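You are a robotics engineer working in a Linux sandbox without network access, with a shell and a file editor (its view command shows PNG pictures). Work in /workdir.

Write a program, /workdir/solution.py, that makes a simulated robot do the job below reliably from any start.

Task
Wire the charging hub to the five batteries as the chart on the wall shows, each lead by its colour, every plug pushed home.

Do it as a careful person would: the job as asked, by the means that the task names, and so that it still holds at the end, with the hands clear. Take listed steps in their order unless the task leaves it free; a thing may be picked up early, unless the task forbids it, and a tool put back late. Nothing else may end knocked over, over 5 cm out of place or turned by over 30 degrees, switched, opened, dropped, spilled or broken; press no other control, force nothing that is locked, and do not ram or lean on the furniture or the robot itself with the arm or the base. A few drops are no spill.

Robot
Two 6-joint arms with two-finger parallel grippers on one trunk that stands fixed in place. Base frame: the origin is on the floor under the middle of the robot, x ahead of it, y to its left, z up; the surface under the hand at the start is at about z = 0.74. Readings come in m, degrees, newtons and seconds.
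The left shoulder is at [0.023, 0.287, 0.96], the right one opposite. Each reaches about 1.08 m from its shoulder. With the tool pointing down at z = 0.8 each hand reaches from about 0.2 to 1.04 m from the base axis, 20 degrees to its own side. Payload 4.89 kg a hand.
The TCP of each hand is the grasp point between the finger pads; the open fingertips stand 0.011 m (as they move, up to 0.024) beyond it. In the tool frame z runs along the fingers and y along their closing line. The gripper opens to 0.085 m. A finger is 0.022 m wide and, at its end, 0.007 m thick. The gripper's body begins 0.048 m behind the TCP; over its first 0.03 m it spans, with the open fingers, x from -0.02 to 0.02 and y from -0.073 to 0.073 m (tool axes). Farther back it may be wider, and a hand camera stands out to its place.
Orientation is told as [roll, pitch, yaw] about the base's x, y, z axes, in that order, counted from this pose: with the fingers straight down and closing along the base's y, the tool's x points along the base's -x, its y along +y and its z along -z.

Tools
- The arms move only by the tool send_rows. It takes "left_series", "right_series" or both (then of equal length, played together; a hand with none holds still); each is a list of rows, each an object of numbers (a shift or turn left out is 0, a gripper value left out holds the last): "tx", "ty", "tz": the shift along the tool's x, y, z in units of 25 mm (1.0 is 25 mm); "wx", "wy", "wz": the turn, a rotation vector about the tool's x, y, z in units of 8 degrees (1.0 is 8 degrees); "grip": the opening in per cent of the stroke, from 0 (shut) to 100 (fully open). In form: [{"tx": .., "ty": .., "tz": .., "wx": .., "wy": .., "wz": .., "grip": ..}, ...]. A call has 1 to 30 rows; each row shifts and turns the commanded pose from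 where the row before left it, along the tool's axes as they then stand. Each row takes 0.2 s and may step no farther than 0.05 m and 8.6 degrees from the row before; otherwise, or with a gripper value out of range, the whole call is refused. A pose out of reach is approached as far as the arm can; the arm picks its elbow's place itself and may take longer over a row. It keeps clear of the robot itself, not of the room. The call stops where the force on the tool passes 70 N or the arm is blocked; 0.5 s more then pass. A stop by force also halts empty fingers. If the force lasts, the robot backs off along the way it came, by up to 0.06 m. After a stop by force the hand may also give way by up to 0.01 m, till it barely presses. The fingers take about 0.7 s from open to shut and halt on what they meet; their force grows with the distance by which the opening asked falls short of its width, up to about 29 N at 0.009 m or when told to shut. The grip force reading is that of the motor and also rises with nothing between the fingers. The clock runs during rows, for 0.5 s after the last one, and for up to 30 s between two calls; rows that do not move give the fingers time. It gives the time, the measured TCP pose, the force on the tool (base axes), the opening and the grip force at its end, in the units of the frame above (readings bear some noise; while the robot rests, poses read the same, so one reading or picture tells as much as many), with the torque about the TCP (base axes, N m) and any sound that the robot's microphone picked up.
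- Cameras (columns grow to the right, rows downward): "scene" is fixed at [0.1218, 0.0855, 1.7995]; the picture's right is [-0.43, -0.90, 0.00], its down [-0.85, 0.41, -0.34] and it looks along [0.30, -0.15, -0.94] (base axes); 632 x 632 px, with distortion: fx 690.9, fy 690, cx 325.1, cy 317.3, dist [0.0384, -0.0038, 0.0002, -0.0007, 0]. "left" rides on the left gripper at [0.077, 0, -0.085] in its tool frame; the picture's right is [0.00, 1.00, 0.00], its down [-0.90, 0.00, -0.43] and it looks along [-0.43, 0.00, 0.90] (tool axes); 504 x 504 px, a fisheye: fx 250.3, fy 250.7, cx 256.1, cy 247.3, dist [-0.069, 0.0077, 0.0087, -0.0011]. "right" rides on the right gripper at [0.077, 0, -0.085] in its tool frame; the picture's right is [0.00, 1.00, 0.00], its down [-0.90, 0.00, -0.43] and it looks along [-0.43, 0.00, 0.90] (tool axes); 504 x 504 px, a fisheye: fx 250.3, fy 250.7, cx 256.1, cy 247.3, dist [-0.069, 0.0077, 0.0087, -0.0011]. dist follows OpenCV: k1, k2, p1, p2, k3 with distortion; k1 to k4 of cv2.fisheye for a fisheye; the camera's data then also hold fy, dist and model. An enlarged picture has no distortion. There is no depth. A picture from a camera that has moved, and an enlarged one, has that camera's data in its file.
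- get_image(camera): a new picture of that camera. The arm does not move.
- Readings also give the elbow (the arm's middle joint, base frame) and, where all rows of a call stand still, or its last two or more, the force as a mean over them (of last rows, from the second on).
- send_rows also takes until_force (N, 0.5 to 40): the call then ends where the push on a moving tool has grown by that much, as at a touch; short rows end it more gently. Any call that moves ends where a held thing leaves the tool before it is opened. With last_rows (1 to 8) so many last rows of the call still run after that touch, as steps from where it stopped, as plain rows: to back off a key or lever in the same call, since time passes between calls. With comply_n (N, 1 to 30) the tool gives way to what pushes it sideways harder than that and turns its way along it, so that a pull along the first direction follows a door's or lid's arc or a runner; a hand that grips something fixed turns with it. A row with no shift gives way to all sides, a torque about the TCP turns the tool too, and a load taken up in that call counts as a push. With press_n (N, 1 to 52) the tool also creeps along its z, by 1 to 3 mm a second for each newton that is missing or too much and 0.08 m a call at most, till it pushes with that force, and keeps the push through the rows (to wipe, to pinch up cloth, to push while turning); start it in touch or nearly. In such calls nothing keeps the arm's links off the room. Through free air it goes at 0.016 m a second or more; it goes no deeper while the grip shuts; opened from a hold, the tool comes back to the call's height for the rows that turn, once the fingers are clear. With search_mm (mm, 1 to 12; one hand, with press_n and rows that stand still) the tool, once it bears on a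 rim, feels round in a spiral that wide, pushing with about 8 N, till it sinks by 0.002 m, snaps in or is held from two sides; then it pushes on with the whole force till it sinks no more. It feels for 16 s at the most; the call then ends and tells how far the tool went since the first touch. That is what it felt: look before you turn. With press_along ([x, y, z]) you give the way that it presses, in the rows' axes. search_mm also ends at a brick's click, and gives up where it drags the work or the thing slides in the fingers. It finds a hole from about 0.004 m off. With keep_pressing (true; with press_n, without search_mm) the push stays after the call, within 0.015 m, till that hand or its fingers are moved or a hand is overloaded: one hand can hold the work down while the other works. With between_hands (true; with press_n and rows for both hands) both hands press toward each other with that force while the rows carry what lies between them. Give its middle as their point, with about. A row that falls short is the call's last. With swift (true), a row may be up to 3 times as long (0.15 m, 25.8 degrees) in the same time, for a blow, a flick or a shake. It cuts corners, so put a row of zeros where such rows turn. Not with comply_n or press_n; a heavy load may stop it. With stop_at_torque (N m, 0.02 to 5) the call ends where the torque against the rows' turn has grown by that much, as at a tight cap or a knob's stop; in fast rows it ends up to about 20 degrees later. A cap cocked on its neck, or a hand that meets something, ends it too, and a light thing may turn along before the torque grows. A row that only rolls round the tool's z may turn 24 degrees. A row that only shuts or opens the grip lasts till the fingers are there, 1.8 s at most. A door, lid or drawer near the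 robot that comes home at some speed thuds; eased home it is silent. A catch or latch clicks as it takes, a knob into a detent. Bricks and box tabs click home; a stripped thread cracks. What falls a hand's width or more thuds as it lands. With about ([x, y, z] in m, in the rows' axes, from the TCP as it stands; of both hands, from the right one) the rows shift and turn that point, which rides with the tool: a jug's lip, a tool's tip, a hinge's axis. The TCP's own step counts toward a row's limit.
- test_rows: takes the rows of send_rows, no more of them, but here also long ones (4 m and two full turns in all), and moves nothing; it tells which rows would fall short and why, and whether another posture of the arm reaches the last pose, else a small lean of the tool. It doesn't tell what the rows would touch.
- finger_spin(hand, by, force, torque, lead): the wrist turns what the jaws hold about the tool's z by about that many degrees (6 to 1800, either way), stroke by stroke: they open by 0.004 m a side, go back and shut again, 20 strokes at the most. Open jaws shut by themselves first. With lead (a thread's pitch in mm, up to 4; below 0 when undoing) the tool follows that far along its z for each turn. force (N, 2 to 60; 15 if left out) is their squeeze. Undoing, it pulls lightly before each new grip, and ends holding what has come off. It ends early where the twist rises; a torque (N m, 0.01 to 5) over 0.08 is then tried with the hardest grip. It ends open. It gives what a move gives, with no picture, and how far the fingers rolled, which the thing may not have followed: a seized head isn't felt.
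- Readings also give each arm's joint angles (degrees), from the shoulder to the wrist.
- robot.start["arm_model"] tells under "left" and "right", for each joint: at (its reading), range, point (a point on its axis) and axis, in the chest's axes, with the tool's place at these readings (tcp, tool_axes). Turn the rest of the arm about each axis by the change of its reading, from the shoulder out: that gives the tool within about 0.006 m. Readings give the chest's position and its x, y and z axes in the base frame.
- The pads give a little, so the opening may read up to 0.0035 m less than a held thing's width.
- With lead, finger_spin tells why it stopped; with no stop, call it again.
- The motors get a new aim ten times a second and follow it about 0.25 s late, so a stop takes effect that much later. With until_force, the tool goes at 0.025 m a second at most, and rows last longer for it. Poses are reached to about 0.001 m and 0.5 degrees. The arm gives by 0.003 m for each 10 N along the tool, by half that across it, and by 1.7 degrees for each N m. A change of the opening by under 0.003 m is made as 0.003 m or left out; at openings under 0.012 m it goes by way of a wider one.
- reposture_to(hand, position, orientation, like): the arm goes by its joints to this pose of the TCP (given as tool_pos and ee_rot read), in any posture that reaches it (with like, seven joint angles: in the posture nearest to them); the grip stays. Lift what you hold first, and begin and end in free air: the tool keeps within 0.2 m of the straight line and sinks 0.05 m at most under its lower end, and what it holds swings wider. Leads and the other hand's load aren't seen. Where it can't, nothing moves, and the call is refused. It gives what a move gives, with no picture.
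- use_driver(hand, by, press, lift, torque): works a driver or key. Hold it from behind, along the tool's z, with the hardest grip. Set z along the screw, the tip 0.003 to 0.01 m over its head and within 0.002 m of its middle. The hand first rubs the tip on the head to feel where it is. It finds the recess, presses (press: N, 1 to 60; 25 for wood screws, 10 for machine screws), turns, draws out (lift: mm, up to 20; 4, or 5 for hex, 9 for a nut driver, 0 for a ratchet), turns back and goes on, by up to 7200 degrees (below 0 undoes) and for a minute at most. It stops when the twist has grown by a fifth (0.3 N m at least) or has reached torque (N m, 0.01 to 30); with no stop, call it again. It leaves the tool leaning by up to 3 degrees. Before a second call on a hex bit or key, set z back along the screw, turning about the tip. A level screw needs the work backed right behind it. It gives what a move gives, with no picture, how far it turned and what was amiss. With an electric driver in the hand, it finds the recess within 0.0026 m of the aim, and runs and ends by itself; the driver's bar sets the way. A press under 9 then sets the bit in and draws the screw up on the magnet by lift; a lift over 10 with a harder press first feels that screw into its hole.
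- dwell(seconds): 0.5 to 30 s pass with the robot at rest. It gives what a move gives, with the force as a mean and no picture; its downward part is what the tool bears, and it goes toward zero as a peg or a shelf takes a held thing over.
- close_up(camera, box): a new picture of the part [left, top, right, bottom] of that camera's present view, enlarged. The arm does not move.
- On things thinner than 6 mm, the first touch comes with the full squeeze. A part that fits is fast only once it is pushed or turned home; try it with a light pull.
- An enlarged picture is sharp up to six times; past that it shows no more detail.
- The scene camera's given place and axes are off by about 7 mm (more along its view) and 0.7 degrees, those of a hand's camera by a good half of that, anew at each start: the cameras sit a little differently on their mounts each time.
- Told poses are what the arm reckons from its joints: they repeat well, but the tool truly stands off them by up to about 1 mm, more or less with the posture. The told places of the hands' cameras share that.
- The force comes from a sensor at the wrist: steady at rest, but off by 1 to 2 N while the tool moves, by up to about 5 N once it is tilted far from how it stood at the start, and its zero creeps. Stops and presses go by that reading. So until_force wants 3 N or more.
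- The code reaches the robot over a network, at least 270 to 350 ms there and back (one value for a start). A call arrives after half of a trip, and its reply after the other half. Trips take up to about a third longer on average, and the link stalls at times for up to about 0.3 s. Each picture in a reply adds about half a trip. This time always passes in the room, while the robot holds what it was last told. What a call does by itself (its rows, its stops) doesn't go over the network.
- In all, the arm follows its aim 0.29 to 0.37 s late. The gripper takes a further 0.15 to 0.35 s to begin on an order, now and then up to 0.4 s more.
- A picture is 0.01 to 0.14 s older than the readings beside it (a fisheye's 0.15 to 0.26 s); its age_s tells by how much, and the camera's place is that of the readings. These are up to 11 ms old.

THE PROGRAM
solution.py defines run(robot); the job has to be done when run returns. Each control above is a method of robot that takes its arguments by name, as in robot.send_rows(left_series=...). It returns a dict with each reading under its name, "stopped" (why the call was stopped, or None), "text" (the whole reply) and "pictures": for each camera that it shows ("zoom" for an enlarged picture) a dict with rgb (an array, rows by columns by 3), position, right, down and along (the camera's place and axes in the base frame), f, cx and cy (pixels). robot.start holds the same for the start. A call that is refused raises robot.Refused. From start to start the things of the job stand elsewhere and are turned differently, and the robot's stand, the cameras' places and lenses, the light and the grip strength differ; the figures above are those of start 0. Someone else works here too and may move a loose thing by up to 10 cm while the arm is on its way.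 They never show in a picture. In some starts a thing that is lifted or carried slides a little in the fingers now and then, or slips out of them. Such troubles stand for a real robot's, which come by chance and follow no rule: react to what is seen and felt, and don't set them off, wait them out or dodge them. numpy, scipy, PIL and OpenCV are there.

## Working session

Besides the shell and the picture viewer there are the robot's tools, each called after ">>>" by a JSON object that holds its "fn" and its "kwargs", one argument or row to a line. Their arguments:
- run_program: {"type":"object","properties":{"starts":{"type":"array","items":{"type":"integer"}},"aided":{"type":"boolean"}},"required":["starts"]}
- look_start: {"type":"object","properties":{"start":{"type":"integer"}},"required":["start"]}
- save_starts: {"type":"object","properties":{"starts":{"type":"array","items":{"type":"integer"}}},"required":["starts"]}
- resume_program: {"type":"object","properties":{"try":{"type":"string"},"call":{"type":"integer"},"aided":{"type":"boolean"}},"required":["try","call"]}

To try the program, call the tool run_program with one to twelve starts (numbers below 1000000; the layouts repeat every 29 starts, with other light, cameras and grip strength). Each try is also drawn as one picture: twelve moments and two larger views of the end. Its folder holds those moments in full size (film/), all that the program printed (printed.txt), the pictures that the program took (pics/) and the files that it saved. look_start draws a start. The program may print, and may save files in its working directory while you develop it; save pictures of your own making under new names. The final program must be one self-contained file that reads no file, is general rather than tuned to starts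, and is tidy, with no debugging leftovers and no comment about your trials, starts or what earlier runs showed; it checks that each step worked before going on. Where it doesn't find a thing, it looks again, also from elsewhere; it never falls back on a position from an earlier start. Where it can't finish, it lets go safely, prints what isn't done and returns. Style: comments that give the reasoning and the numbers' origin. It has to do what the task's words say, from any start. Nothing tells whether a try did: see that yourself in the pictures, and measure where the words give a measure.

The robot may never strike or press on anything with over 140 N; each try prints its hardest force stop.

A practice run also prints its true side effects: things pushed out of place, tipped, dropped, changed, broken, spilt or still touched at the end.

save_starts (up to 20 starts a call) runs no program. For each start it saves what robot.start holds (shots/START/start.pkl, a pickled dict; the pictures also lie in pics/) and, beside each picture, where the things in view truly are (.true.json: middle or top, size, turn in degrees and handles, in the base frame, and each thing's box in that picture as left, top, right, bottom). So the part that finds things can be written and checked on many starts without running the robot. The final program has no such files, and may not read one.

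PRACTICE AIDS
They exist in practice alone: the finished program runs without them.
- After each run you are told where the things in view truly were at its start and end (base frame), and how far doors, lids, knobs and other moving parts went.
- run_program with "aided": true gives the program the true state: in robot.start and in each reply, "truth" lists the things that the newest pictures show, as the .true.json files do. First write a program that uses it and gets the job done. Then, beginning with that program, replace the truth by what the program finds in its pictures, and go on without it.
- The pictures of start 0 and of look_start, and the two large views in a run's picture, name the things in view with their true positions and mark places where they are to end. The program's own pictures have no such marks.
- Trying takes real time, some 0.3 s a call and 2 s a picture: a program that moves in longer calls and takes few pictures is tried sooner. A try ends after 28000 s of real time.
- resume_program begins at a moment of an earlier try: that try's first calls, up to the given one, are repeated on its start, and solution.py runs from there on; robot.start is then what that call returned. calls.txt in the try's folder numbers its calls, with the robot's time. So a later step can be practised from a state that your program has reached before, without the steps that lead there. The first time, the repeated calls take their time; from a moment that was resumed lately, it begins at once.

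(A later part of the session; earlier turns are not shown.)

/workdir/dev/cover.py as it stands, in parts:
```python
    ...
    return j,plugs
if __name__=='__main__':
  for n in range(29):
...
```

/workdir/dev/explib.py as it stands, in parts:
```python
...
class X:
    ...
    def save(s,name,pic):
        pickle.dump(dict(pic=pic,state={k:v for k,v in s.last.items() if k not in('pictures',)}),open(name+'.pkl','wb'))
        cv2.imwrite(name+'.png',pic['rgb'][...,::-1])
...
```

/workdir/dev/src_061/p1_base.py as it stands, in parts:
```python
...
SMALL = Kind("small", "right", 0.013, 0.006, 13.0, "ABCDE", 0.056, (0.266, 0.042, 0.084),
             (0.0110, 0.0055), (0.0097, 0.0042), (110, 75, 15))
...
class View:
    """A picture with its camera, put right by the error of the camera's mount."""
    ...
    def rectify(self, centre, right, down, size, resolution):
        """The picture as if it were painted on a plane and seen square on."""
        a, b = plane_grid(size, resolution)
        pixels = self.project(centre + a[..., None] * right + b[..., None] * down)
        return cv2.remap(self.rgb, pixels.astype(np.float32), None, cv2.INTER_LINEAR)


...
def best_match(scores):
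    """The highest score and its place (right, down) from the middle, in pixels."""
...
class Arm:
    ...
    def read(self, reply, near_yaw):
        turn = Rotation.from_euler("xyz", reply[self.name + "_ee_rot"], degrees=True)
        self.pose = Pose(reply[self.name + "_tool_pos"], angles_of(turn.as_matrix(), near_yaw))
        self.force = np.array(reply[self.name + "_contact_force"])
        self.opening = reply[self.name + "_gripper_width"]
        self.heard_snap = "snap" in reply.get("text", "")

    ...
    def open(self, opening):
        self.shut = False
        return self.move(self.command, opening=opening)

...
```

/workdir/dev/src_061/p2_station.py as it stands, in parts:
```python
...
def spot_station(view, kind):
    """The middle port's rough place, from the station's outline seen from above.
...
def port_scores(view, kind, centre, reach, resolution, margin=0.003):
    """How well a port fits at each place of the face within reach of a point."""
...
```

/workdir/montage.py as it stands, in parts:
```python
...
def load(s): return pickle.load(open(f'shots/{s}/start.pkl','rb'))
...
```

```bash
cd /workdir; cat dev/src/p1_base.py
```

```text
"""Wire the charging hub to the five batteries as the chart on the wall shows.

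The hands first find both rows of ports, which also calibrates their cameras,
and read the chart.  Then the program loops: it looks over the bench, picks the
lead that is best done next and frees its plugs if need be.  Each hand grips one
of them, measures how it sits in the fingers and pushes it home.  At the end a
close look at all ports shows whether a plug has to be pushed in again.

Lengths are in metres, angles in degrees, forces in newtons.  Sizes of hub,
batteries and plugs are measured from enlarged pictures; sizes of the gripper
come from the robot's description.
"""
from collections import Counter, namedtuple
from dataclasses import dataclass, replace
from functools import lru_cache
from itertools import combinations, islice, permutations, product
from operator import itemgetter

import cv2
import numpy as np
from scipy.optimize import least_squares
from scipy.spatial.transform import Rotation

X, Y, Z = np.eye(3)

# --- The robot ---------------------------------------------------------------
ROW_KEYS = ("tx", "ty", "tz", "wx", "wy", "wz")
ROW_SHIFT, ROW_TURN = 0.025, 8.0    # units of a row
MAX_ROWS = 30
STROKE = 0.0853                     # opening at grip 100
FINGERTIP = 0.024                   # nearly shut fingers end this far beyond the TCP
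PAD_HALF_WIDTH, PAD_THICKNESS = 0.011, 0.007
CAMERA_PLACE = np.array([0.077, 0.0, -0.085])
WRIST_DISTANCE = 0.24               # from the TCP back to the wrist's joints
# Where test_rows begins to refuse: the wrist's distance from the shoulder's upright
# axis, and x and z of the trunk.
WRIST_NEAREST, WRIST_FARTHEST = 0.278, 0.74
TRUNK_FRONT, TRUNK_TOP = 0.158, 0.808
# The nearly shut gripper, as felt by touch: height above the fingertips, how far
# it stands out there beyond a pad's face, and its half width along the tool's x.
GRIPPER_OUTLINE = ((0.0, 0.020, 0.039, 0.051, 0.072, 0.090),
                   (0.007, 0.015, 0.020, 0.032, 0.046, 0.055),
                   (0.011, 0.0145, 0.0145, 0.0145, 0.0175, 0.020))
FINGERS_DOWN = np.diag([-1.0, 1.0, -1.0])

# --- The things --------------------------------------------------------------
BENCH_GUESS = 0.74                  # as told; corrected once the ports are found
PORT_HEIGHT = 0.036                 # of every port's middle above the bench
WALL_DISTANCE = 0.16                # behind the ports
BENCH_DEPTH = 0.26                  # before them
BODY_LENGTH, BODY_THICKNESS, BODY_ROUNDING = 0.030, 0.009, 0.002    # of both kinds of plug
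SLEEVE_LENGTH, SLEEVE_RADII = 0.010, (0.0037, 0.0025)
BLADE_THICKNESS = 0.004
CORD_LENGTH, CORD_RADIUS = 0.5, 0.00175

# A kind of plug, with the station that takes it.  The station is a box (length
# along the row, depth, height); a port is a frame round a hole, each given as
# (width, height), and shades are the grey levels of face, frame and hole.
Kind = namedtuple("Kind", "name hand width blade max_tilt labels pitch box frame hole shades")
WIDE = Kind("wide", "left", 0.017, 0.009, 10.0, "12345", 0.038, (0.220, 0.050, 0.062),
            (0.0143, 0.0070), (0.0130, 0.0057), (45, 100, 25))
SMALL = Kind("small", "right", 0.013, 0.006, 13.0, "ABCDE", 0.056, (0.266, 0.042, 0.084),
             (0.0110, 0.0055), (0.0097, 0.0042), (110, 75, 15))
KINDS = (WIDE, SMALL)

# Colours as log(R/G) + i log(B/G), counted from the bench's own colour, so that
# a camera's exposure and colour cast drop out.  GREY is anything colourless.
COLOURS = {"red": 0.74 + 0.08j, "orange": 0.49 - 0.42j, "yellow": 0.09 - 0.88j,
           "green": -0.55 - 0.28j, "blue": -0.44 + 0.61j}
GREY = -0.10 + 0.13j

# --- The way of working ------------------------------------------------------
GRIP_PLACE = 0.021      # pads' middle behind the body's front: 6 mm of room at the port
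GRIP_PLAY = 0.003       # on either side of a plug before the fingers shut
OVER_CORD = 0.004       # fingertips this high above the bench pass over a cord
TRAVEL_HEIGHT = 0.125   # TCP above the bench: fingertips 17 mm above the batteries
NEAR_FACE = 0.065       # an upright hand can't grip a plug that lies nearer to the ports
NEAR_TRUNK = 0.05       # or to the trunk
HANDS_APART = 0.34      # along y, so that wrists and cameras can't meet at any yaw
TOUCH = 4.0             # the least force that the wrist tells from its noise, and a bit
MAX_TRIES = 24          # steps for one plug: a few ways of freeing it, and second tries


class GiveUp(Exception):
    """Something that the whole job needs could not be found."""


# --- Geometry ----------------------------------------------------------------
def unit(vector):
    return vector / max(np.linalg.norm(vector), 1e-9)


def turned(yaw, tilt=0.0, lean=0.0):
    """Axes (as columns) that head along yaw, rolled by tilt, nose up by lean."""
    return Rotation.from_euler("ZXY", [yaw, tilt, -lean], degrees=True).as_matrix()


def angles_of(axes, near_yaw=0.0):
    """The inverse of turned(), with the yaw taken within 180 of near_yaw."""
    yaw, tilt, pitch = Rotation.from_matrix(axes).as_euler("ZXY", degrees=True)
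    return np.array([near_yaw + (yaw - near_yaw + 180) % 360 - 180, tilt, -pitch])


def heading_of(way):
    return np.degrees(np.arctan2(way[1], way[0]))


def plane_grid(size, resolution):
    """Coordinates of the pixels of a centred picture: to the right, downward."""
    counts = np.round(np.array(size) / resolution / 2).astype(int)
    return np.meshgrid(*(np.arange(-n, n + 1) * resolution for n in counts))


class Pose:
    """A place of the TCP with the tool's yaw, tilt and lean.

    Yaw is where a held plug points, with the camera behind it.  Lean tips the
    top of the tool back toward the camera, tilt tips it to the right.
    """

    def __init__(self, position, angles=(0.0, 0.0, 0.0)):
        self.position = np.array(position, float)
        self.angles = np.array(angles, float)
        self.axes = turned(*self.angles) @ FINGERS_DOWN

    def shifted(self, shift):
        return Pose(self.position + shift, self.angles)

    def at_height(self, z):
        return self.shifted((z - self.position[2]) * Z)

    def toward(self, other, share):
        return Pose(self.position + share * (other.position - self.position),
                    self.angles + share * (other.angles - self.angles))

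    def point(self, local):
        return self.position + np.asarray(local) @ self.axes.T

    def gap(self, other):
        """A distance between poses, with a degree counted as a millimetre."""
        return (np.linalg.norm(self.position - other.position)
                + 0.001 * np.linalg.norm(self.angles - other.angles))


ORIGIN = Pose((0.0, 0.0, 0.0))


def looking_at(target, distance, yaw, slant, tilt=0.0):
    """The pose whose camera sees the target at this slant from straight down.

    The target comes to lie 21 degrees off the tool's z: near the middle of the
    picture, and clear of the fingertips, which begin at 31.
    """
    pose = Pose(target, (yaw, tilt, slant - 21.0))
    sight = np.array([-np.sin(np.radians(21.0)), 0.0, np.cos(np.radians(21.0))])
    return pose.shifted(-pose.axes @ (CAMERA_PLACE + distance * sight))


# --- Pictures ----------------------------------------------------------------
class View:
    """A picture with its camera, put right by the error of the camera's mount."""

    def __init__(self, picture, mount_error, bench_chroma=0j):
        self.picture, self.rgb, self.bench_chroma = picture, picture["rgb"], bench_chroma
        told = np.array([picture["right"], picture["down"], picture["along"]])
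        self.origin = picture["position"] + mount_error[:3] @ told
        self.axes = Rotation.from_rotvec(mount_error[3:]).as_matrix().T @ told
        self.focal = np.array([picture["f"], picture.get("fy", picture["f"])])
        self.centre = np.array([picture["cx"], picture["cy"]])

    def project(self, points):
        local = (np.asarray(points) - self.origin) @ self.axes.T
        across, along = local[..., :2], local[..., 2:]
        if self.picture.get("model") == "fisheye":
            radius = np.maximum(np.linalg.norm(across, axis=-1, keepdims=True), 1e-9)
            angle = np.arctan2(radius, along)
            bent = angle * np.polyval([*self.picture["dist"][::-1], 1.0], angle ** 2)
            return across * bent / radius * self.focal + self.centre
        return across / np.maximum(along, 1e-6) * self.focal + self.centre

    def pixel_size(self, point):
        return np.linalg.norm(point - self.origin) / self.focal[0]

    def onto_plane(self, point, axis, level):
        """Where the line of sight through a point meets the plane axis . p = level."""
        sight = point - self.origin
        return self.origin + sight * (level - self.origin @ axis) / (sight @ axis)

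    def rectify(self, centre, right, down, size, resolution):
        """The picture as if it were painted on a plane and seen square on."""
        a, b = plane_grid(size, resolution)
        pixels = self.project(centre + a[..., None] * right + b[..., None] * down)
        return cv2.remap(self.rgb, pixels.astype(np.float32), None, cv2.INTER_LINEAR)


def chroma(rgb):
    log = np.log(rgb.astype(np.float32) + 8)    # the 8 tames the noise of dark parts
    return log[..., 0] - log[..., 1] + 1j * (log[..., 2] - log[..., 1])


def colour_strengths(rgb, bench_chroma):
    """For each lead colour a picture that is about 1 on it and 0 elsewhere."""
    tint = chroma(rgb) - bench_chroma
    references = np.array(list(COLOURS.values()), np.complex64)[:, None, None]
    nearest = (tint * np.conj(references / abs(references))).real.argmax(0)
    strength = np.minimum((tint / references).real, ((tint - GREY) / (references - GREY)).real)
    return {colour: np.where(nearest == i, strength[i].clip(0), 0).astype(np.float32)
            for i, colour in enumerate(COLOURS)}


def best_match(scores):
    """The highest score and its place (right, down) from the middle, in pixels."""
    row, column = np.unravel_index(scores.argmax(), scores.shape)
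    place = np.array([column, row], float)
    for axis, line, index in ((0, scores[row], column), (1, scores[:, column], row)):
        if 0 < index < len(line) - 1:
            before, peak, after = line[index - 1:index + 2]
            place[axis] += 0.5 * (before - after) / min(before - 2 * peak + after, -1e-9)
    return float(scores[row, column]), place - (np.array(scores.shape[::-1]) - 1) / 2


# --- Arms --------------------------------------------------------------------
class Arm:
    """One arm with its gripper and camera.

    pose is what the arm last reported.  command is where it has been sent,
    which is what rows count from; the two differ while the tool presses.
    """

    def __init__(self, robot, name):
        self.robot, self.name = robot, name
        self.side = 1 if name == "left" else -1
        self.shoulder = np.add(robot.start["chest position"],
                               robot.start["arm_model"][name]["point"][0])
        self.mount_error = np.zeros(6)
        self.bench_chroma = 0j
        self.shut = False
        self.read(robot.start, 0.0)
        self.command = self.pose
        lens = robot.start["pictures"][name]
        self.lens_axes = np.array([lens["right"], lens["down"], lens["along"]]) @ self.pose.axes

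    def read(self, reply, near_yaw):
        turn = Rotation.from_euler("xyz", reply[self.name + "_ee_rot"], degrees=True)
        self.pose = Pose(reply[self.name + "_tool_pos"], angles_of(turn.as_matrix(), near_yaw))
        self.force = np.array(reply[self.name + "_contact_force"])
        self.opening = reply[self.name + "_gripper_width"]
        self.heard_snap = "snap" in reply.get("text", "")

    def follow(self, reply, poses):
        """Take in the reply to rows that led through the poses; true if it got there."""
        start, goal = self.command, poses[-1]
        self.read(reply, poses[len(poses) // 2].angles[0])
        miss, stopped = self.pose.position - goal.position, reply["stopped"]
        arrived = (np.linalg.norm(miss) < 0.008
                   and max(abs(self.pose.angles - goal.angles)) < 3 and not stopped)
        if stopped and "lies on the row's line" in stopped:     # as after a touch
            nearest = min([start, *poses], key=lambda pose: pose.gap(self.pose))
            line = unit(goal.position - start.position)
            self.command = nearest.shifted(line * (line @ (self.pose.position - nearest.position)))
        elif not stopped and np.linalg.norm(self.force) > max(3, 1000 * np.linalg.norm(miss)):
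            self.command = goal     # it presses on something; the arm gives by 0.3 mm a newton
        elif arrived and goal.gap(self.pose) < 0.003:
            # Half of a small miss is the arm's scatter, half an error of this bookkeeping.
            self.command = Pose(goal.position + miss / 2, (goal.angles + self.pose.angles) / 2)
        else:       # stopped, or out of reach: the robot counts on from where the tool is
            self.command = self.pose
        return arrived

    def rows(self, poses):
        rows = []
        for last, pose in zip([self.command, *poses], poses):
            shift = (pose.position - last.position) @ last.axes / ROW_SHIFT
            turn = Rotation.from_matrix(last.axes.T @ pose.axes).as_rotvec(degrees=True) / ROW_TURN
            rows.append(dict(zip(ROW_KEYS, map(float, (*shift, *turn)))))
        return rows

    def move(self, *path, **options):
        """Go through the poses; true if the arm got to the last one."""
        return move_together({self: path}, **options)

    def shift(self, way, **options):
        return self.move(self.command.shifted(way), **options)

    def relax(self):
        """Stop pressing on whatever the tool touches."""
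        if np.linalg.norm(self.force) > TOUCH:
            self.move(self.pose)

    def open(self, opening):
        self.shut = False
        return self.move(self.command, opening=opening)

    def close(self, opening=0.0):
        self.shut = True
        self.move(self.command, opening=opening)

    def holds(self, width):
        """Whether something at least about that wide keeps the shut fingers apart."""
        return self.shut and self.opening > width - 0.0015

    def to_wrist(self, pose):
        """The level way from the shoulder to the wrist."""
        return (pose.point(-WRIST_DISTANCE * Z) - self.shoulder) * (1, 1, 0)

    def has_room(self, pose):
        """A quick filter for poses within reach; can_reach has the last word."""
        return WRIST_NEAREST < np.linalg.norm(self.to_wrist(pose)) < WRIST_FARTHEST

    def off_shoulder(self, pose):
        """The pose, set outward till the wrist has 25 mm to spare at the shoulder."""
        out = self.to_wrist(pose)
        return pose.shifted(max(WRIST_NEAREST + 0.025 - np.linalg.norm(out), 0) * unit(out))

    def detour(self, start, goal):
        """Two poses between two others, by which the wrist gets round the shoulder."""
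        return [self.off_shoulder(start.toward(goal, share)) for share in (1 / 3, 2 / 3)]

    def can_reach(self, *path):
        rows = self.rows(in_steps({self: path}, 0.15, 30.0)[self])
        reply = self.robot.test_rows(**{self.name + "_series": rows})
        return not any("fall short" in key for key in reply)

    def look(self):
        picture = self.robot.get_image(camera=self.name)["pictures"][self.name]
        return View(picture, self.mount_error, self.bench_chroma)

    def zoom(self, point, radius):
        """An enlarged picture of all that lies within the radius of a point."""
        right, down, along = self.lens_axes @ self.pose.axes.T
        lens = dict(self.robot.start["pictures"][self.name], right=right, down=down,
                    along=along, position=self.pose.point(CAMERA_PLACE))
        view = View(lens, self.mount_error)
        half = np.clip(radius / view.pixel_size(point), 42, 200)    # 42 px: six times
        middle = np.clip(view.project(point), half, view.rgb.shape[0] - half)
        box = [int(v) for v in (*(middle - half), *(middle + half))]
        picture = self.robot.close_up(camera=self.name, box=box)["pictures"]["zoom"]
        return View(picture, self.mount_error, self.bench_chroma)


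def in_steps(paths, step, swing):
    """Each arm's path cut into poses that are a row apart, leg by leg in the same time."""
    steps = {arm: [] for arm in paths}
    for legs in zip(*(zip([arm.command, *path], path) for arm, path in paths.items())):
        count = 1 + int(max(max(np.linalg.norm(goal.position - start.position) / step,
                                np.linalg.norm(goal.angles - start.angles) / swing)
                            for start, goal in legs))
        for arm, (start, goal) in zip(paths, legs):
            steps[arm] += [start.toward(goal, (n + 1) / count) for n in range(count)]
    return steps


def move_together(paths, opening=None, step=0.045, **options):
    """Lead one or both arms through their poses; true if they all got there."""
    steps = in_steps(paths, step, 7.0)
    for first in range(0, max(map(len, steps.values())), MAX_ROWS):
        part = {arm: poses[first:first + MAX_ROWS] for arm, poses in steps.items()}
        series = {arm.name + "_series": arm.rows(poses) for arm, poses in part.items()}
        if opening is not None:
            for rows in series.values():
                rows[0]["grip"] = float(np.clip(100 * opening / STROKE, 0, 100))
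        reply = next(iter(steps)).robot.send_rows(**series, **options)
        if not all([arm.follow(reply, poses) for arm, poses in part.items()]):
            return False
    return True


def gripper_points(opening):
    """Points on the fingers, their links, the camera and the wrist, in the tool's axes."""
    heights = np.linspace(0, GRIPPER_OUTLINE[0][-1], 13)
    across = np.interp(heights, GRIPPER_OUTLINE[0], GRIPPER_OUTLINE[1]) + opening / 2
    along = np.interp(heights, GRIPPER_OUTLINE[0], GRIPPER_OUTLINE[2])
    fingers = [(i * x, j * y, FINGERTIP - h) for h, x, y in zip(heights, along, across)
               for i in (-1, 0, 1) for j in np.linspace(-1, 1, 9)]
    camera = [(x, y, -0.072) for x in (0.055, 0.085, 0.115) for y in (-0.022, 0.0, 0.022)]
    rings = ((0.09, 0.045), (0.12, 0.045), (0.15, 0.05), (WRIST_DISTANCE, 0.09))
    wrist = [(radius * np.cos(phase), radius * np.sin(phase), -back)
             for back, radius in rings for phase in np.radians(range(0, 360, 30))]
    return np.array(fingers + camera + wrist)
```

```bash
cd /workdir; sed -n 1,330p dev/src/p4_job.py
```

```text
# --- The job -----------------------------------------------------------------
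# A way to take hold of something: with which arm, where, and how far open.
Hold = namedtuple("Hold", "arm pose opening")


def standing_on(level, point, angles, opening):
    """The pose whose z runs through the point, with a fingertip on the level."""
    pose = Pose(point, angles)
    corners = pose.point([(i * PAD_HALF_WIDTH, j * (opening / 2 + PAD_THICKNESS), FINGERTIP)
                          for i in (-1, 1) for j in (-1, 1)])
    return pose.shifted((level - corners[:, 2].min()) / pose.axes[2, 2] * pose.axes[:, 2])


def holding(held, front, heading, roll=0.0):
    """The pose that lays a held plug (given at ORIGIN) level, its front at a place."""
    turn = turned(heading, roll) @ held.axes.T
    return Pose(front - turn @ held.front, angles_of(turn))


def gripped(plug, arm):
    """The plug, given at ORIGIN, once the fingers have shut on it.

    The pads centre it and turn it square to them.  But its edges stick on them,
    so they roll it only part of the way, and not at all if they stay too far apart.
    """
    yaw, tilt, _ = arm.pose.angles
    if turned(yaw)[:, 0] @ plug.axes[:, 0] < 0:     # the hand has it the other way round
        yaw, tilt = yaw + 180, -tilt
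    stuck = plug.on_its_side or arm.opening > plug.kind.width + 0.0015
    axes = turned(yaw, 0, plug.pitch) @ turned(0, plug.roll if stuck else (plug.roll + tilt) / 2)
    held = replace(plug, front=plug.middle + BODY_LENGTH / 2 * axes[:, 0], axes=axes)
    held = held.carried(arm.pose, ORIGIN)
    return replace(held, front=held.front * (1, 0, 1))


def other_end(key):
    return key[0], SMALL if key[1] is WIDE else WIDE


class Job:
    def __init__(self, robot):
        self.robot = robot
        self.arms = {kind: Arm(robot, kind.hand) for kind in KINDS}
        self.bench = BENCH_GUESS
        self.ports = {}             # kind: its five ports
        self.middle = None          # half way between the two middle ports
        self.chart = {}             # (colour, kind): port number
        self.plugged = set()        # the (colour, kind) that sit in their ports
        self.short = {}             # those of them that were seen not to be home, as Plug
        self.tries = Counter()      # steps spent on each plug
        self.moves = Counter()      # those of them that were to free it
        self.misses = Counter()     # failures to grip it since it was last moved
        self.top = None             # the latest TopView of the bench
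        self.loose = []             # the plugs that it shows lying there

    # Getting to know the place

    def find_ports(self):
        """Find both rows of ports and calibrate each hand's camera on its row."""
        # Sights are (distance, yaw, slant, tilt).  Turns about all three axes tell a
        # shifted camera from shifted ports, two distances tell it from a turned one.
        first_sights = [(0.22, 0, 47, 0), (0.22, 0, 38, 0), (0.22, 0, 30, 0)]
        sights = [(0.20, 35, 45, 0), (0.17, 0, 30, 0), (0.20, -35, 45, 0), (0.20, 0, 38, -22),
                  (0.27, 0, 42, 0), (0.20, 0, 38, 22), (0.18, 0, 42, 0), (0.19, -35, 33, 0),
                  (0.19, 35, 33, 0), (0.26, 0, 30, 0), (0.19, 0, 30, 22), (0.19, 0, 30, -22)]
        for x, y in ((None, None), (0.50, 0.15), (0.60, 0.25), (0.45, 0.30)):
            if x:
                move_together({arm: [arm.command.at_height(1.0), Pose((x, arm.side * y, 1.05))]
                               for arm in self.arms.values()}, STROKE)
            rough = {kind: spot_station(arm.look(), kind)
                     for kind, arm in self.arms.items() if kind not in self.ports}
            middles = {kind: find_port_row(views[0], kind, rough[kind])
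                       for kind, views in self.view_rows(rough, first_sights, 1).items()}
            for kind, views in self.view_rows(middles, sights, 6).items():
                result = adjust_ports(views, kind, middles[kind])
                if result:
                    self.ports[kind], self.arms[kind].mount_error = result
            if len(self.ports) == len(KINDS):
                self.middle = np.mean([ports[2] for ports in self.ports.values()], axis=0)
                self.bench = self.middle[2] - PORT_HEIGHT
                return
        raise GiveUp("the ports of hub and batteries were not found")

    def view_rows(self, middles, sights, count):
        """Pictures of each row from the first few sights that its arm has room for.

        A single one is a first search and shows all, several are enlarged.
        """
        poses, views = {}, {}
        for kind, middle in middles.items():
            candidates = [] if middle is None else [looking_at(middle, *sight) for sight in sights]
            poses[kind] = [pose for pose in candidates if self.arms[kind].has_room(pose)][:count]
        for number in range(max(map(len, poses.values()), default=0)):
            arms = {kind: self.arms[kind] for kind in poses if number < len(poses[kind])}
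            move_together({arm: [poses[kind][number]] for kind, arm in arms.items()}, STROKE)
            for kind, arm in arms.items():
                view = arm.look() if count == 1 else arm.zoom(middles[kind], 2 * kind.pitch + 0.01)
                views.setdefault(kind, []).append(view)
        return views

    def learn_colours(self):
        """Take the bench's colour as each camera sees it."""
        self.withdraw()
        for kind, arm in self.arms.items():
            patch = self.ports[kind][2] - 0.12 * X - PORT_HEIGHT * Z
            tint = chroma(arm.look().rectify(patch, -Y, -X, (0.4, 0.2), 0.004))
            arm.bench_chroma = np.median(tint.real) + 1j * np.median(tint.imag)

    def find_chart(self):
        """Read the chart, which hangs on the wall behind the ports."""
        arm = self.arms_for(self.middle)[0]
        for aside, up, distance in ((0, 0.2, 0.38), (0, 0.25, 0.46),
                                    (-0.1, 0.2, 0.38), (0.1, 0.2, 0.38)):
            centre = self.middle + (WALL_DISTANCE, aside, up)
            pose = looking_at(centre, distance, 0, 45)
            self.make_room(arm, pose)
            arm.move(pose, opening=STROKE)
            self.chart = read_chart(arm.zoom(centre, 0.24), centre)
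            if self.chart:
                return
        raise GiveUp("the chart could not be read")

    def arms_for(self, point):
        """Both arms, the one on the point's side first."""
        return sorted(self.arms.values(), key=lambda arm: -arm.side * point[1])

    def seated(self, key):
        """A plug as it sits when it is home."""
        row = self.ports[key[1]]
        return Plug(*key, row[self.chart[key]], turned(heading_of(row[0] - row[-1]) - 90))

    def anchor(self, key):
        """Where a plug's cord is fixed, if its other end is plugged in or in the other hand."""
        other = other_end(key)
        if other in self.plugged:
            return self.seated(other).tail
        both_hold = all(arm.holds(BODY_THICKNESS) for arm in self.arms.values())
        return self.arms[other[1]].pose.position if both_hold else None

    def course(self, colour):
        """Points along a lead as it will lie once it is wired."""
        ends = [self.seated((colour, kind)) for kind in KINDS]
        half, depth = (ends[0].tail - ends[1].tail) / 2, loop_depth(ends[0].tail, ends[1].tail)
        phase = np.linspace(0, np.pi, 60)[:, None]
        arc = ends[1].tail + half * (1 + np.cos(phase)) - depth * np.sin(phase) * X
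        return np.vstack([arc, *(end.middle for end in ends)])

    def leads_to_come(self, plug):
        """The colours of the other leads that are not wired yet."""
        return {colour for colour, _ in self.chart.keys() - self.plugged} - {plug.colour}

    def room_behind(self, plug):
        """How far a plug may be drawn toward the robot.

        If its other end is plugged in, the cord's loop follows half as far.  That
        must stay 35 mm from the bench's edge, or it may sweep loose leads off.
        """
        if other_end(plug.key) not in self.plugged or not self.leads_to_come(plug):
            return np.inf
        anchor = self.anchor(plug.key)
        apex = (anchor[0] + plug.tail[0]) / 2 - loop_depth(anchor, plug.tail)
        return 2 * max(0.0, apex - (self.middle[0] - BENCH_DEPTH + 0.035))

    # Looking at the leads

    def survey(self, **lookout):
        """The plugs that lie loose on the bench; also notes which sit in their ports."""
        self.withdraw(**lookout)
        level = self.bench + 0.006      # between the tops of cords and of plugs
        x, y, _ = self.middle
        self.top = TopView([arm.look() for arm in self.arms.values()], (x - 0.11, y, level),
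                           (1.26, 0.4), 0.0015, bare=(x - BENCH_DEPTH + 0.008, x - 0.015))
        in_port = {}
        for key in self.chart:
            seated = self.seated(key)
            body = [self.top.shows_at(seated.ahead(-back)) for back in (0.008, 0.016, 0.024)]
            shows = np.median(self.top.sample(self.top.strength[key[0]], body)) > 0.5
            if shows != (key in self.plugged):
                self.check_port(key)    # a tug on its cord may have pulled it out
            if key in self.plugged:
                in_port[key] = body[1]
        self.loose = []
        for colour in COLOURS:
            wanted = [kind for kind in KINDS if (colour, kind) not in self.plugged]
            plugs = [plug for plug in (self.top.plugs(colour) if wanted else [])
                     if all(np.linalg.norm(plug.middle - place) > 0.02
                            for key, place in in_port.items() if key[0] == colour)][:len(wanted)]
            if len(plugs) == len(wanted):
                plugs.sort(key=lambda plug: (plug.kind is SMALL, -plug.front[1]))
                plugs = [replace(plug, kind=kind) for plug, kind in zip(plugs, wanted)]
            self.loose += plugs
        return [plug for plug in self.loose if self.tries[plug.key] < MAX_TRIES]

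    def hidden_plugs(self):
        """Stand-ins for plugs that don't show, placed where their cords are lost."""
        plugs = []
        for key in self.chart.keys() - self.plugged:
            if other_end(key) in self.plugged and self.tries[key] < MAX_TRIES:
                for place in self.top.trace_cord(self.seated(other_end(key)))[-1:]:
                    axes = turned(place.heading + 180)
                    front = place.point + (BODY_LENGTH + SLEEVE_LENGTH) * axes[:, 0]
                    plugs.append(Plug(*key, front, axes))
        return plugs

    def loose_plugs(self):
        """The plugs still to be worked on; if none shows, look from higher up as well."""
        if len(self.plugged) == len(self.chart):
            return []
        return self.survey() or self.survey(back=0.02, out=0.02, height=0.32) or self.hidden_plugs()

    def examine(self, arm, plug):
        """The plug as an enlarged picture shows it, with that picture from above."""
        view = arm.zoom(plug.middle, 0.045)
        top = TopView([view], np.append(plug.middle[:2], self.bench + 0.006), (0.12, 0.12), 0.001)
        rough = min(top.plugs(plug.colour), default=None,
                    key=lambda seen: np.linalg.norm(seen.front - plug.front))
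        kinds = [kind for kind in KINDS if (plug.colour, kind) not in self.plugged]
        return rough and fit_loose_plug(view, rough, kinds, self.bench), top

    def check_port(self, key):
        """The plug as it sits in its port, or None.

        The guess is a plug that has stopped before its snap, 3 mm short; from
        there its reflection in the hub's face doesn't mislead the fit.  If that
        fits badly, another lead may have levered the plug askew.
        """
        straight = self.seated(key).moved(-0.0035 * X)
        view = self.arms[key[1]].zoom(straight.middle, 0.035)
        fits = []
        for twist in (0, 14, -14, 28, -28):
            guess = replace(straight, axes=turned(straight.heading + twist))
            fits.append(Outline(view, guess).fit(guess, IN_PORT))
            if fits[-1][1] > 0.6:
                break
        plug, share = max(fits, key=itemgetter(1))
        if share < 0.35:
            self.plugged.discard(key)
            return None
        self.plugged.add(key)
        return plug

    def inspect(self):
        """Look closely at all ports; true if every plug is there and home."""
        self.withdraw()
        move_together({arm: [looking_at(self.ports[kind][2], 0.2, 0, 28)]
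                       for kind, arm in self.arms.items()}, STROKE)
        self.short = {plug.key: plug for plug in map(self.check_port, self.chart)
                      if plug and not self.is_home(plug)}
        return len(self.plugged) == len(self.chart) and not self.short

    def is_home(self, plug):
        """Whether it sits deep and straight, within twice what a picture can tell."""
        seated = self.seated(plug.key)
        return ((seated.front - plug.front)[0] < 0.0012
                and abs(plug.heading - seated.heading) < 4.5 and abs(plug.pitch) < 8)

    # Planning

    def clearance(self, pose, opening):
        """How far the hand stays from wall, trunk, hub, batteries and plugs in their ports."""
        # Boxes are: x from, x to, middle y, half length, height.
        boxes = [(self.middle[0] + WALL_DISTANCE, np.inf, 0.0, np.inf, np.inf),
                 (-np.inf, TRUNK_FRONT, 0.0, np.inf, TRUNK_TOP - self.bench)]
        for kind, ports in self.ports.items():
            length, depth, height = kind.box
            x, y, _ = ports[2]
            boxes.append((x, x + depth, y, length / 2, height))
            if kind is SMALL:       # the batteries stand in a low tray
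                boxes.append((x - 0.005, x + depth, y, length / 2 + 0.012, 0.012))
        for key in self.plugged:
            x, y, _ = self.seated(key).front
            boxes += [(x - BODY_LENGTH - 0.001, x, y, key[1].width / 2, PORT_HEIGHT + 0.0045),
                      (x - BODY_LENGTH - SLEEVE_LENGTH, x, y, 0.003, PORT_HEIGHT + 0.003)]
        x, y, z = (pose.point(gripper_points(opening)) - self.bench * Z).T
        return min(np.max([near - x, x - far, abs(y - middle) - half, z - top], axis=0).min()
                   for near, far, middle, half, top in boxes)

    def holds_at(self, arm, point, yaws, slants, opening, height=0.0):
        """The holds round a point, at these yaws and (tilt, lean), that have room."""
        for tilt, lean in slants:
            for yaw in yaws:
                # A leaning pad grips with its low corner, so that must come to the point.
                place = point + 0.0002 * lean * turned(yaw)[:, 0]
                pose = standing_on(self.bench + height, place, (yaw, tilt, lean), opening)
                if arm.has_room(pose) and self.clearance(pose, opening) > 0.0025:
                    yield Hold(arm, pose, opening)

    def grips(self, plug, top=None):
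        """The holds that are fit for plugging in, the best first.

        Tilting the hand clears hub and batteries, tilting or leaning it keeps
        the wrist off the shoulder.  But a tilt lifts one finger: past max_tilt,
        or with the other one standing on a cord, it squeezes the plug out.  Only
        the full tilt lifts that finger over a cord on its own side.
        """
        blocked, cord_at_left, cord_at_right = top.crowding(plug) if top else (False,) * 3
        if blocked or plug.on_its_side:
            return []
        slants, tilt = [(0, 0)], plug.kind.max_tilt
        if cord_at_left != cord_at_right:
            slants += [(tilt if cord_at_left else -tilt, 0)]
        elif not cord_at_left:
            slants += [(share * tilt, 0) for share in (0.55, -0.55, 1, -1)]
            slants += [(tilt, lean) for lean in (14, 27) for tilt in (0, 8, -8)]
        yaws, sign = [plug.heading], np.sign(plug.heading)
        if abs(plug.heading) > 120:
            # The last joint ends near half a turn: go round the other way, or stay
            # 10 degrees short, which the play between the fingers allows.
            yaws += [plug.heading - sign * less for less in (360, 10, 350)]
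        return list(self.holds_at(self.arms[plug.kind], plug.ahead(-GRIP_PLACE), yaws, slants,
                                  plug.kind.width + 2 * GRIP_PLAY))

    def pinches(self, plug, top=None):
        """Rough holds that will do to move a plug, those clear of other leads first.

        Askew, leaning far or the other way round, the hand finds room nearly
        everywhere.  The fingertips stay 2 mm up, since they grow by that much as
        they shut, or else high enough to pass over a cord.
        """
        top, holds = top or self.top, []
        foreign = top.foreign(plug.colour)
        obstacles = foreign + 10 * top.thick(foreign)       # fingers can't stand on a plug
        slants = [(0, lean) for lean in (0, 20, -20, 30, -30, -40, -50)]
        # More skew would catch it by two corners; 16 mm along, the pads still have 10 mm of it.
        offsets = (0, 0), (0, -9), (0, 9), (25, 0), (-25, 0), (0, -16), (0, 16)
        for (skew, along), turn in product(offsets, (0, 180)):
            yaw = (plug.heading + skew + turn + 180) % 360 - 180
            point = plug.middle + 0.001 * along * plug.axes[:, 0]
            opening = plug.kind.width + 2 * GRIP_PLAY + 0.0005 * abs(skew)
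            clutter = top.cut_out(obstacles, top.shows_at(point), yaw,
```

View /workdir/runs/061_start243/film.png

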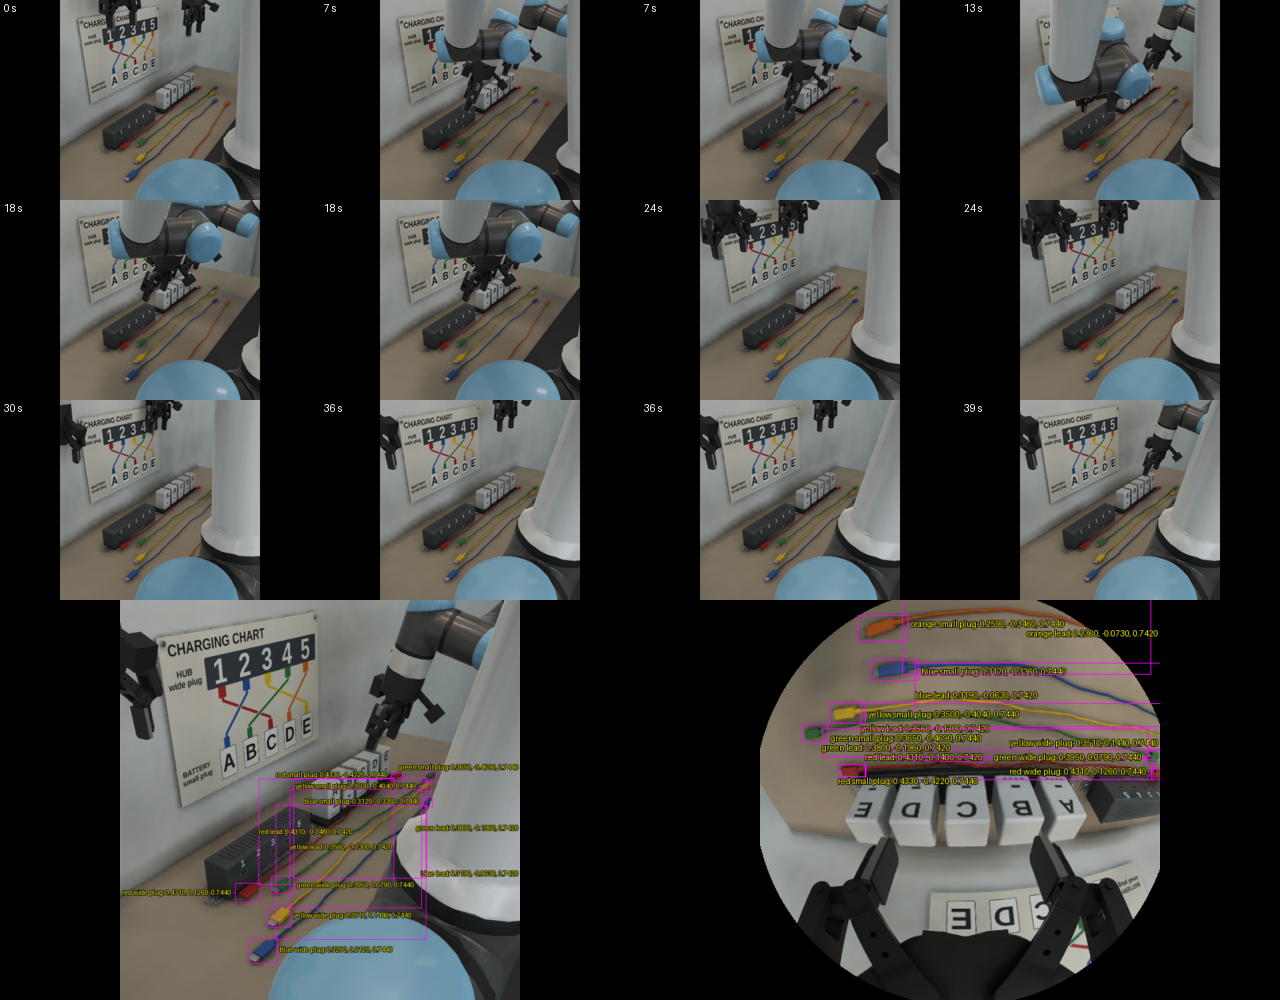

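```bash
cd /workdir; cat dev/cleanstate.py; cat dev/build.sh; ls runs/061_start243/pics; python - <<'E'
from PIL import Image
ims=[Image.open(f'runs/061_start243/{n}.jpg').convert('RGB') for n in ['v002_look_right','v004_look_right','v011_look_right','v012_look_right','v015_look_right','v016_look_right']]
W=Image.new('RGB',(504*3,504*2))
for i,im in enumerate(ims): W.paste(im.resize((504,504)),((i%3)*504,(i//3)*504))
W.save('dev/tmp_a.png')
E
```

```text
# state of a clean run (ports, mount errors, chroma) from its saved pictures
import sys,glob,json,pickle,numpy as np
from PIL import Image
exec(''.join(open(f).read() for f in sorted(glob.glob('/workdir/dev/src/p*.py'))))
run,start=sys.argv[1],sys.argv[2]
def pic(f):
    j=json.load(open(f)); p={k:(np.array(v) if isinstance(v,list) and k!='dist' else v) for k,v in j.items()}
    p['rgb']=np.array(Image.open(f[:-4]+'png').convert('RGB')); return p
fs=sorted(glob.glob(f'/workdir/runs/{run}/pics/*.json'))[3:]
st=pickle.load(open(f'/workdir/shots/{start}/start.pkl','rb'))
class R:
    start=st
    def get_image(s,camera): return {'pictures':{camera:pic(fs.pop(0))}}
    def close_up(s,camera,box): return {'pictures':{'zoom':pic(fs.pop(0))}}
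def move_together(paths,*a,**k):
    for arm,p in paths.items(): arm.command=arm.pose=p[-1]
    return True
j=Job(R()); j.find_ports(); j.learn_colours(); j.find_chart()
S=dict(ports={k.name:p.tolist() for k,p in j.ports.items()},chart={(c,k.name):int(n) for (c,k),n in j.chart.items()},err=[a.mount_error.tolist() for a in j.arms.values()],chroma=[complex(a.bench_chroma) for a in j.arms.values()])
print(S); pickle.dump(S,open(f'/workdir/dev/state_{start}.pkl','wb'))
#!/bin/bash
# build.sh [extra files]: solution.py = the parts (+ debugging or experiment files)
cd /workdir; cat dev/src/p*.py "$@" > solution.py; python -m py_compile solution.py
000_left.json
000_left.png
000_right.json
000_right.png
000_scene.json
000_scene.png
001_left.json
001_left.png
002_right.json
002_right.png
004_left.json
004_left.png
005_right.json
005_right.png
008_zoom.json
008_zoom.png
010_zoom.json
010_zoom.png
013_zoom.json
013_zoom.png
015_zoom.json
015_zoom.png
018_zoom.json
018_zoom.png
020_zoom.json
020_zoom.png
023_right.json
023_right.png
025_right.json
025_right.png
028_right.json
028_right.png
030_right.json
030_right.png
033_right.json
033_right.png
035_right.json
035_right.png
```

View /workdir/dev/tmp_a.png

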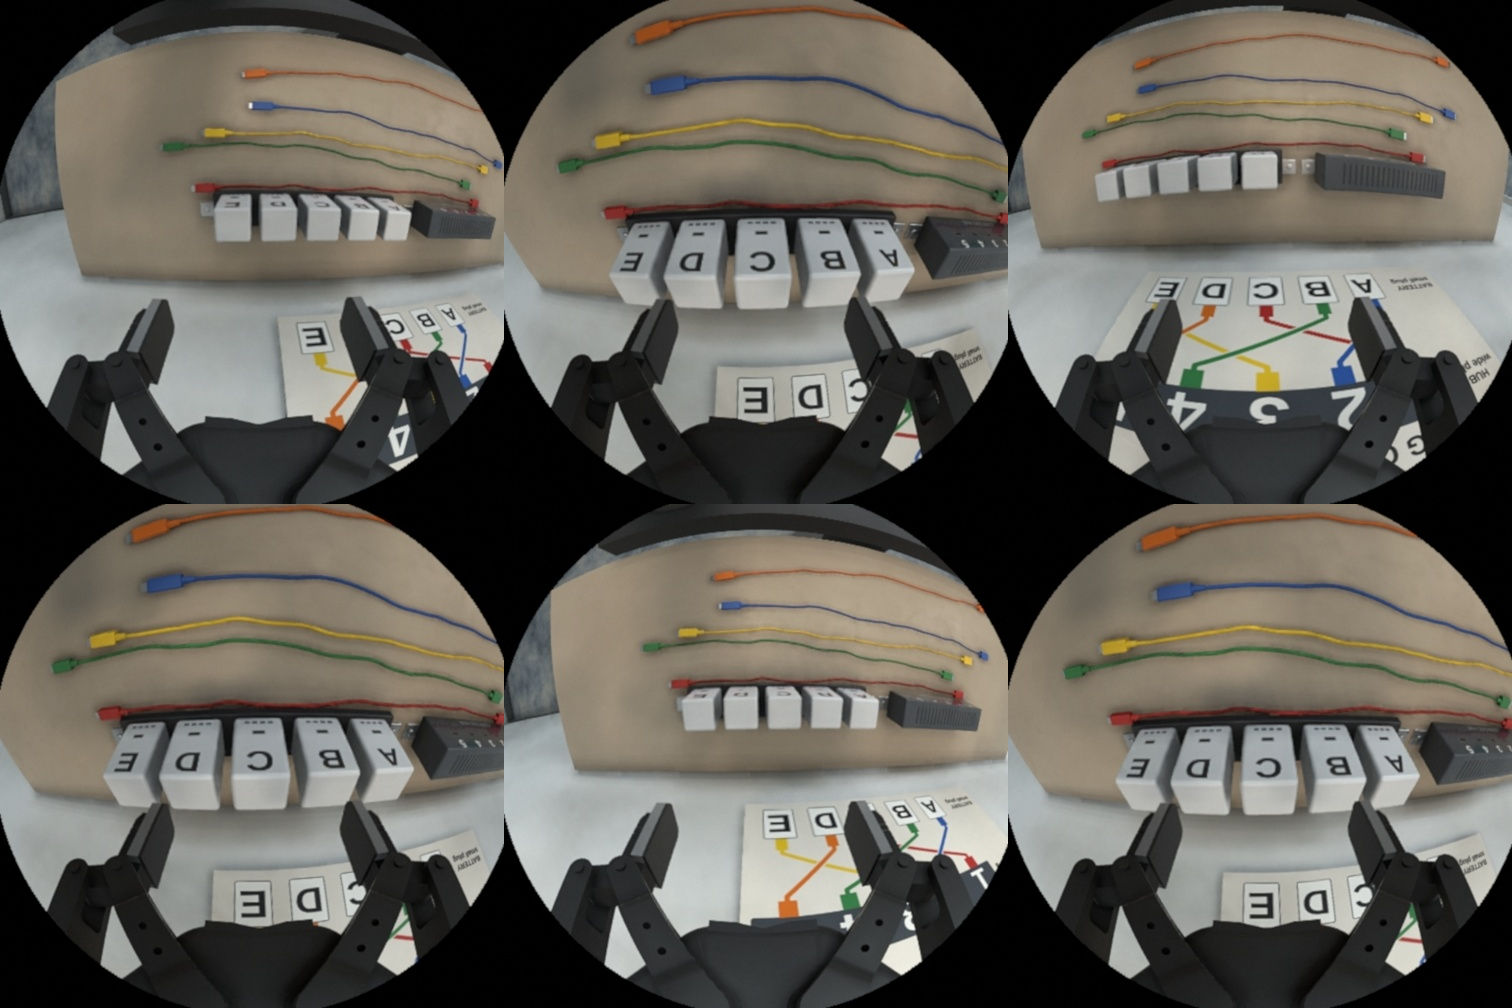

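```bash
cd /workdir; cat > dev/rowtest.py <<'E'
import sys,glob,json,pickle,numpy as np
from PIL import Image
exec(''.join(open(f).read() for f in sorted(glob.glob('/workdir/dev/src/p*.py'))))
def pic(f):
    j=json.load(open(f)); p={k:(np.array(v) if isinstance(v,list) and k!='dist' else v) for k,v in j.items()}
    p['rgb']=np.array(Image.open(f[:-4]+'png').convert('RGB')); return p
def row_score(view, kind, guess):
    resolution = 0.0004
    scores = port_scores(view, kind, guess, (2 * kind.pitch + 0.09, 0.025), resolution)
    raw=scores
    scores = cv2.dilate(scores, np.ones((5, 7), np.uint8))
    best=(-1,)
    for scale in np.linspace(0.88, 1.12, 25):
        pitch = round(scale * kind.pitch / resolution)
        span = scores.shape[1] - 4 * pitch
        st=np.array([scores[:, i * pitch:i * pitch + span] for i in range(5)])
        m=st.min(0)
        score, (right, down) = best_match(m)
        if score>best[0]:
            r,c=np.unravel_index(m.argmax(),m.shape)
            seen = guess - (right * Y + down * Z) * resolution
            best=(score,scale,st[:,r,c].round(2),(view.origin + (seen - view.origin) / scale).round(4))
    return best,raw
if __name__=='__main__':
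    run='061_start243'
    for a,b in (('002','005'),('023','025'),('028','030'),('033','035')):
        v=View(pic(f'runs/{run}/pics/{a}_right.json'),np.zeros(6))
        g=spot_station(v,SMALL); print(a,g)
        if g is None: continue
        v=View(pic(f'runs/{run}/pics/{b}_right.json'),np.zeros(6))
        best,raw=row_score(v,SMALL,g); print(best)
        if a=='002':
            face=v.rectify(g,-Y,-Z,(0.42,0.07),0.0004)
            sc=np.repeat((raw.clip(0,1)*255).astype(np.uint8)[...,None],3,2)
            W=Image.new('RGB',(face.shape[1],face.shape[0]+sc.shape[0]))
            W.paste(Image.fromarray(face),(0,0)); W.paste(Image.fromarray(sc),((face.shape[1]-sc.shape[1])//2,face.shape[0]))
            W.resize((W.width*3//2,W.height*3//2)).save('dev/tmp_a.png')
E
python dev/rowtest.py; ls runs | wc -l; ls runs | sed 's/_start.*//' | sort | uniq -c | tail -30
```

```text
002 [ 0.44030145 -0.26734428  0.776     ]
(0.47019296884536743, np.float64(0.9700000000000001), array([0.47, 0.47, 0.47, 0.49, 0.48], dtype=float32), array([ 0.4445, -0.2939,  0.7886]))
023 [ 0.44551922 -0.2702591   0.776     ]
(0.4608314633369446, np.float64(1.0), array([0.46, 0.5 , 0.48, 0.47, 0.47], dtype=float32), array([ 0.4455, -0.2945,  0.7617]))
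028 [ 0.44569636 -0.27013994  0.776     ]
(0.45910710096359253, np.float64(1.0), array([0.48, 0.5 , 0.49, 0.5 , 0.46], dtype=float32), array([ 0.4457, -0.2947,  0.7638]))
033 [ 0.4381602  -0.26878949  0.776     ]
(0.4702019691467285, np.float64(0.9500000000000001), array([0.48, 0.47, 0.48, 0.47, 0.47], dtype=float32), array([ 0.4453, -0.2938,  0.7868]))
216
      6 031
      2 032
     12 033
     12 034
      1 035
      1 036
      1 037
      1 038
      1 039
      1 040
      1 041
     12 042
     12 043
      1 044
     12 045
      1 046
      1 047
      1 048
     12 049
      1 050
     12 051
     12 052
     12 053
      9 054
      1 055
     10 056
      1 058
      1 059
      1 060
     12 061
```

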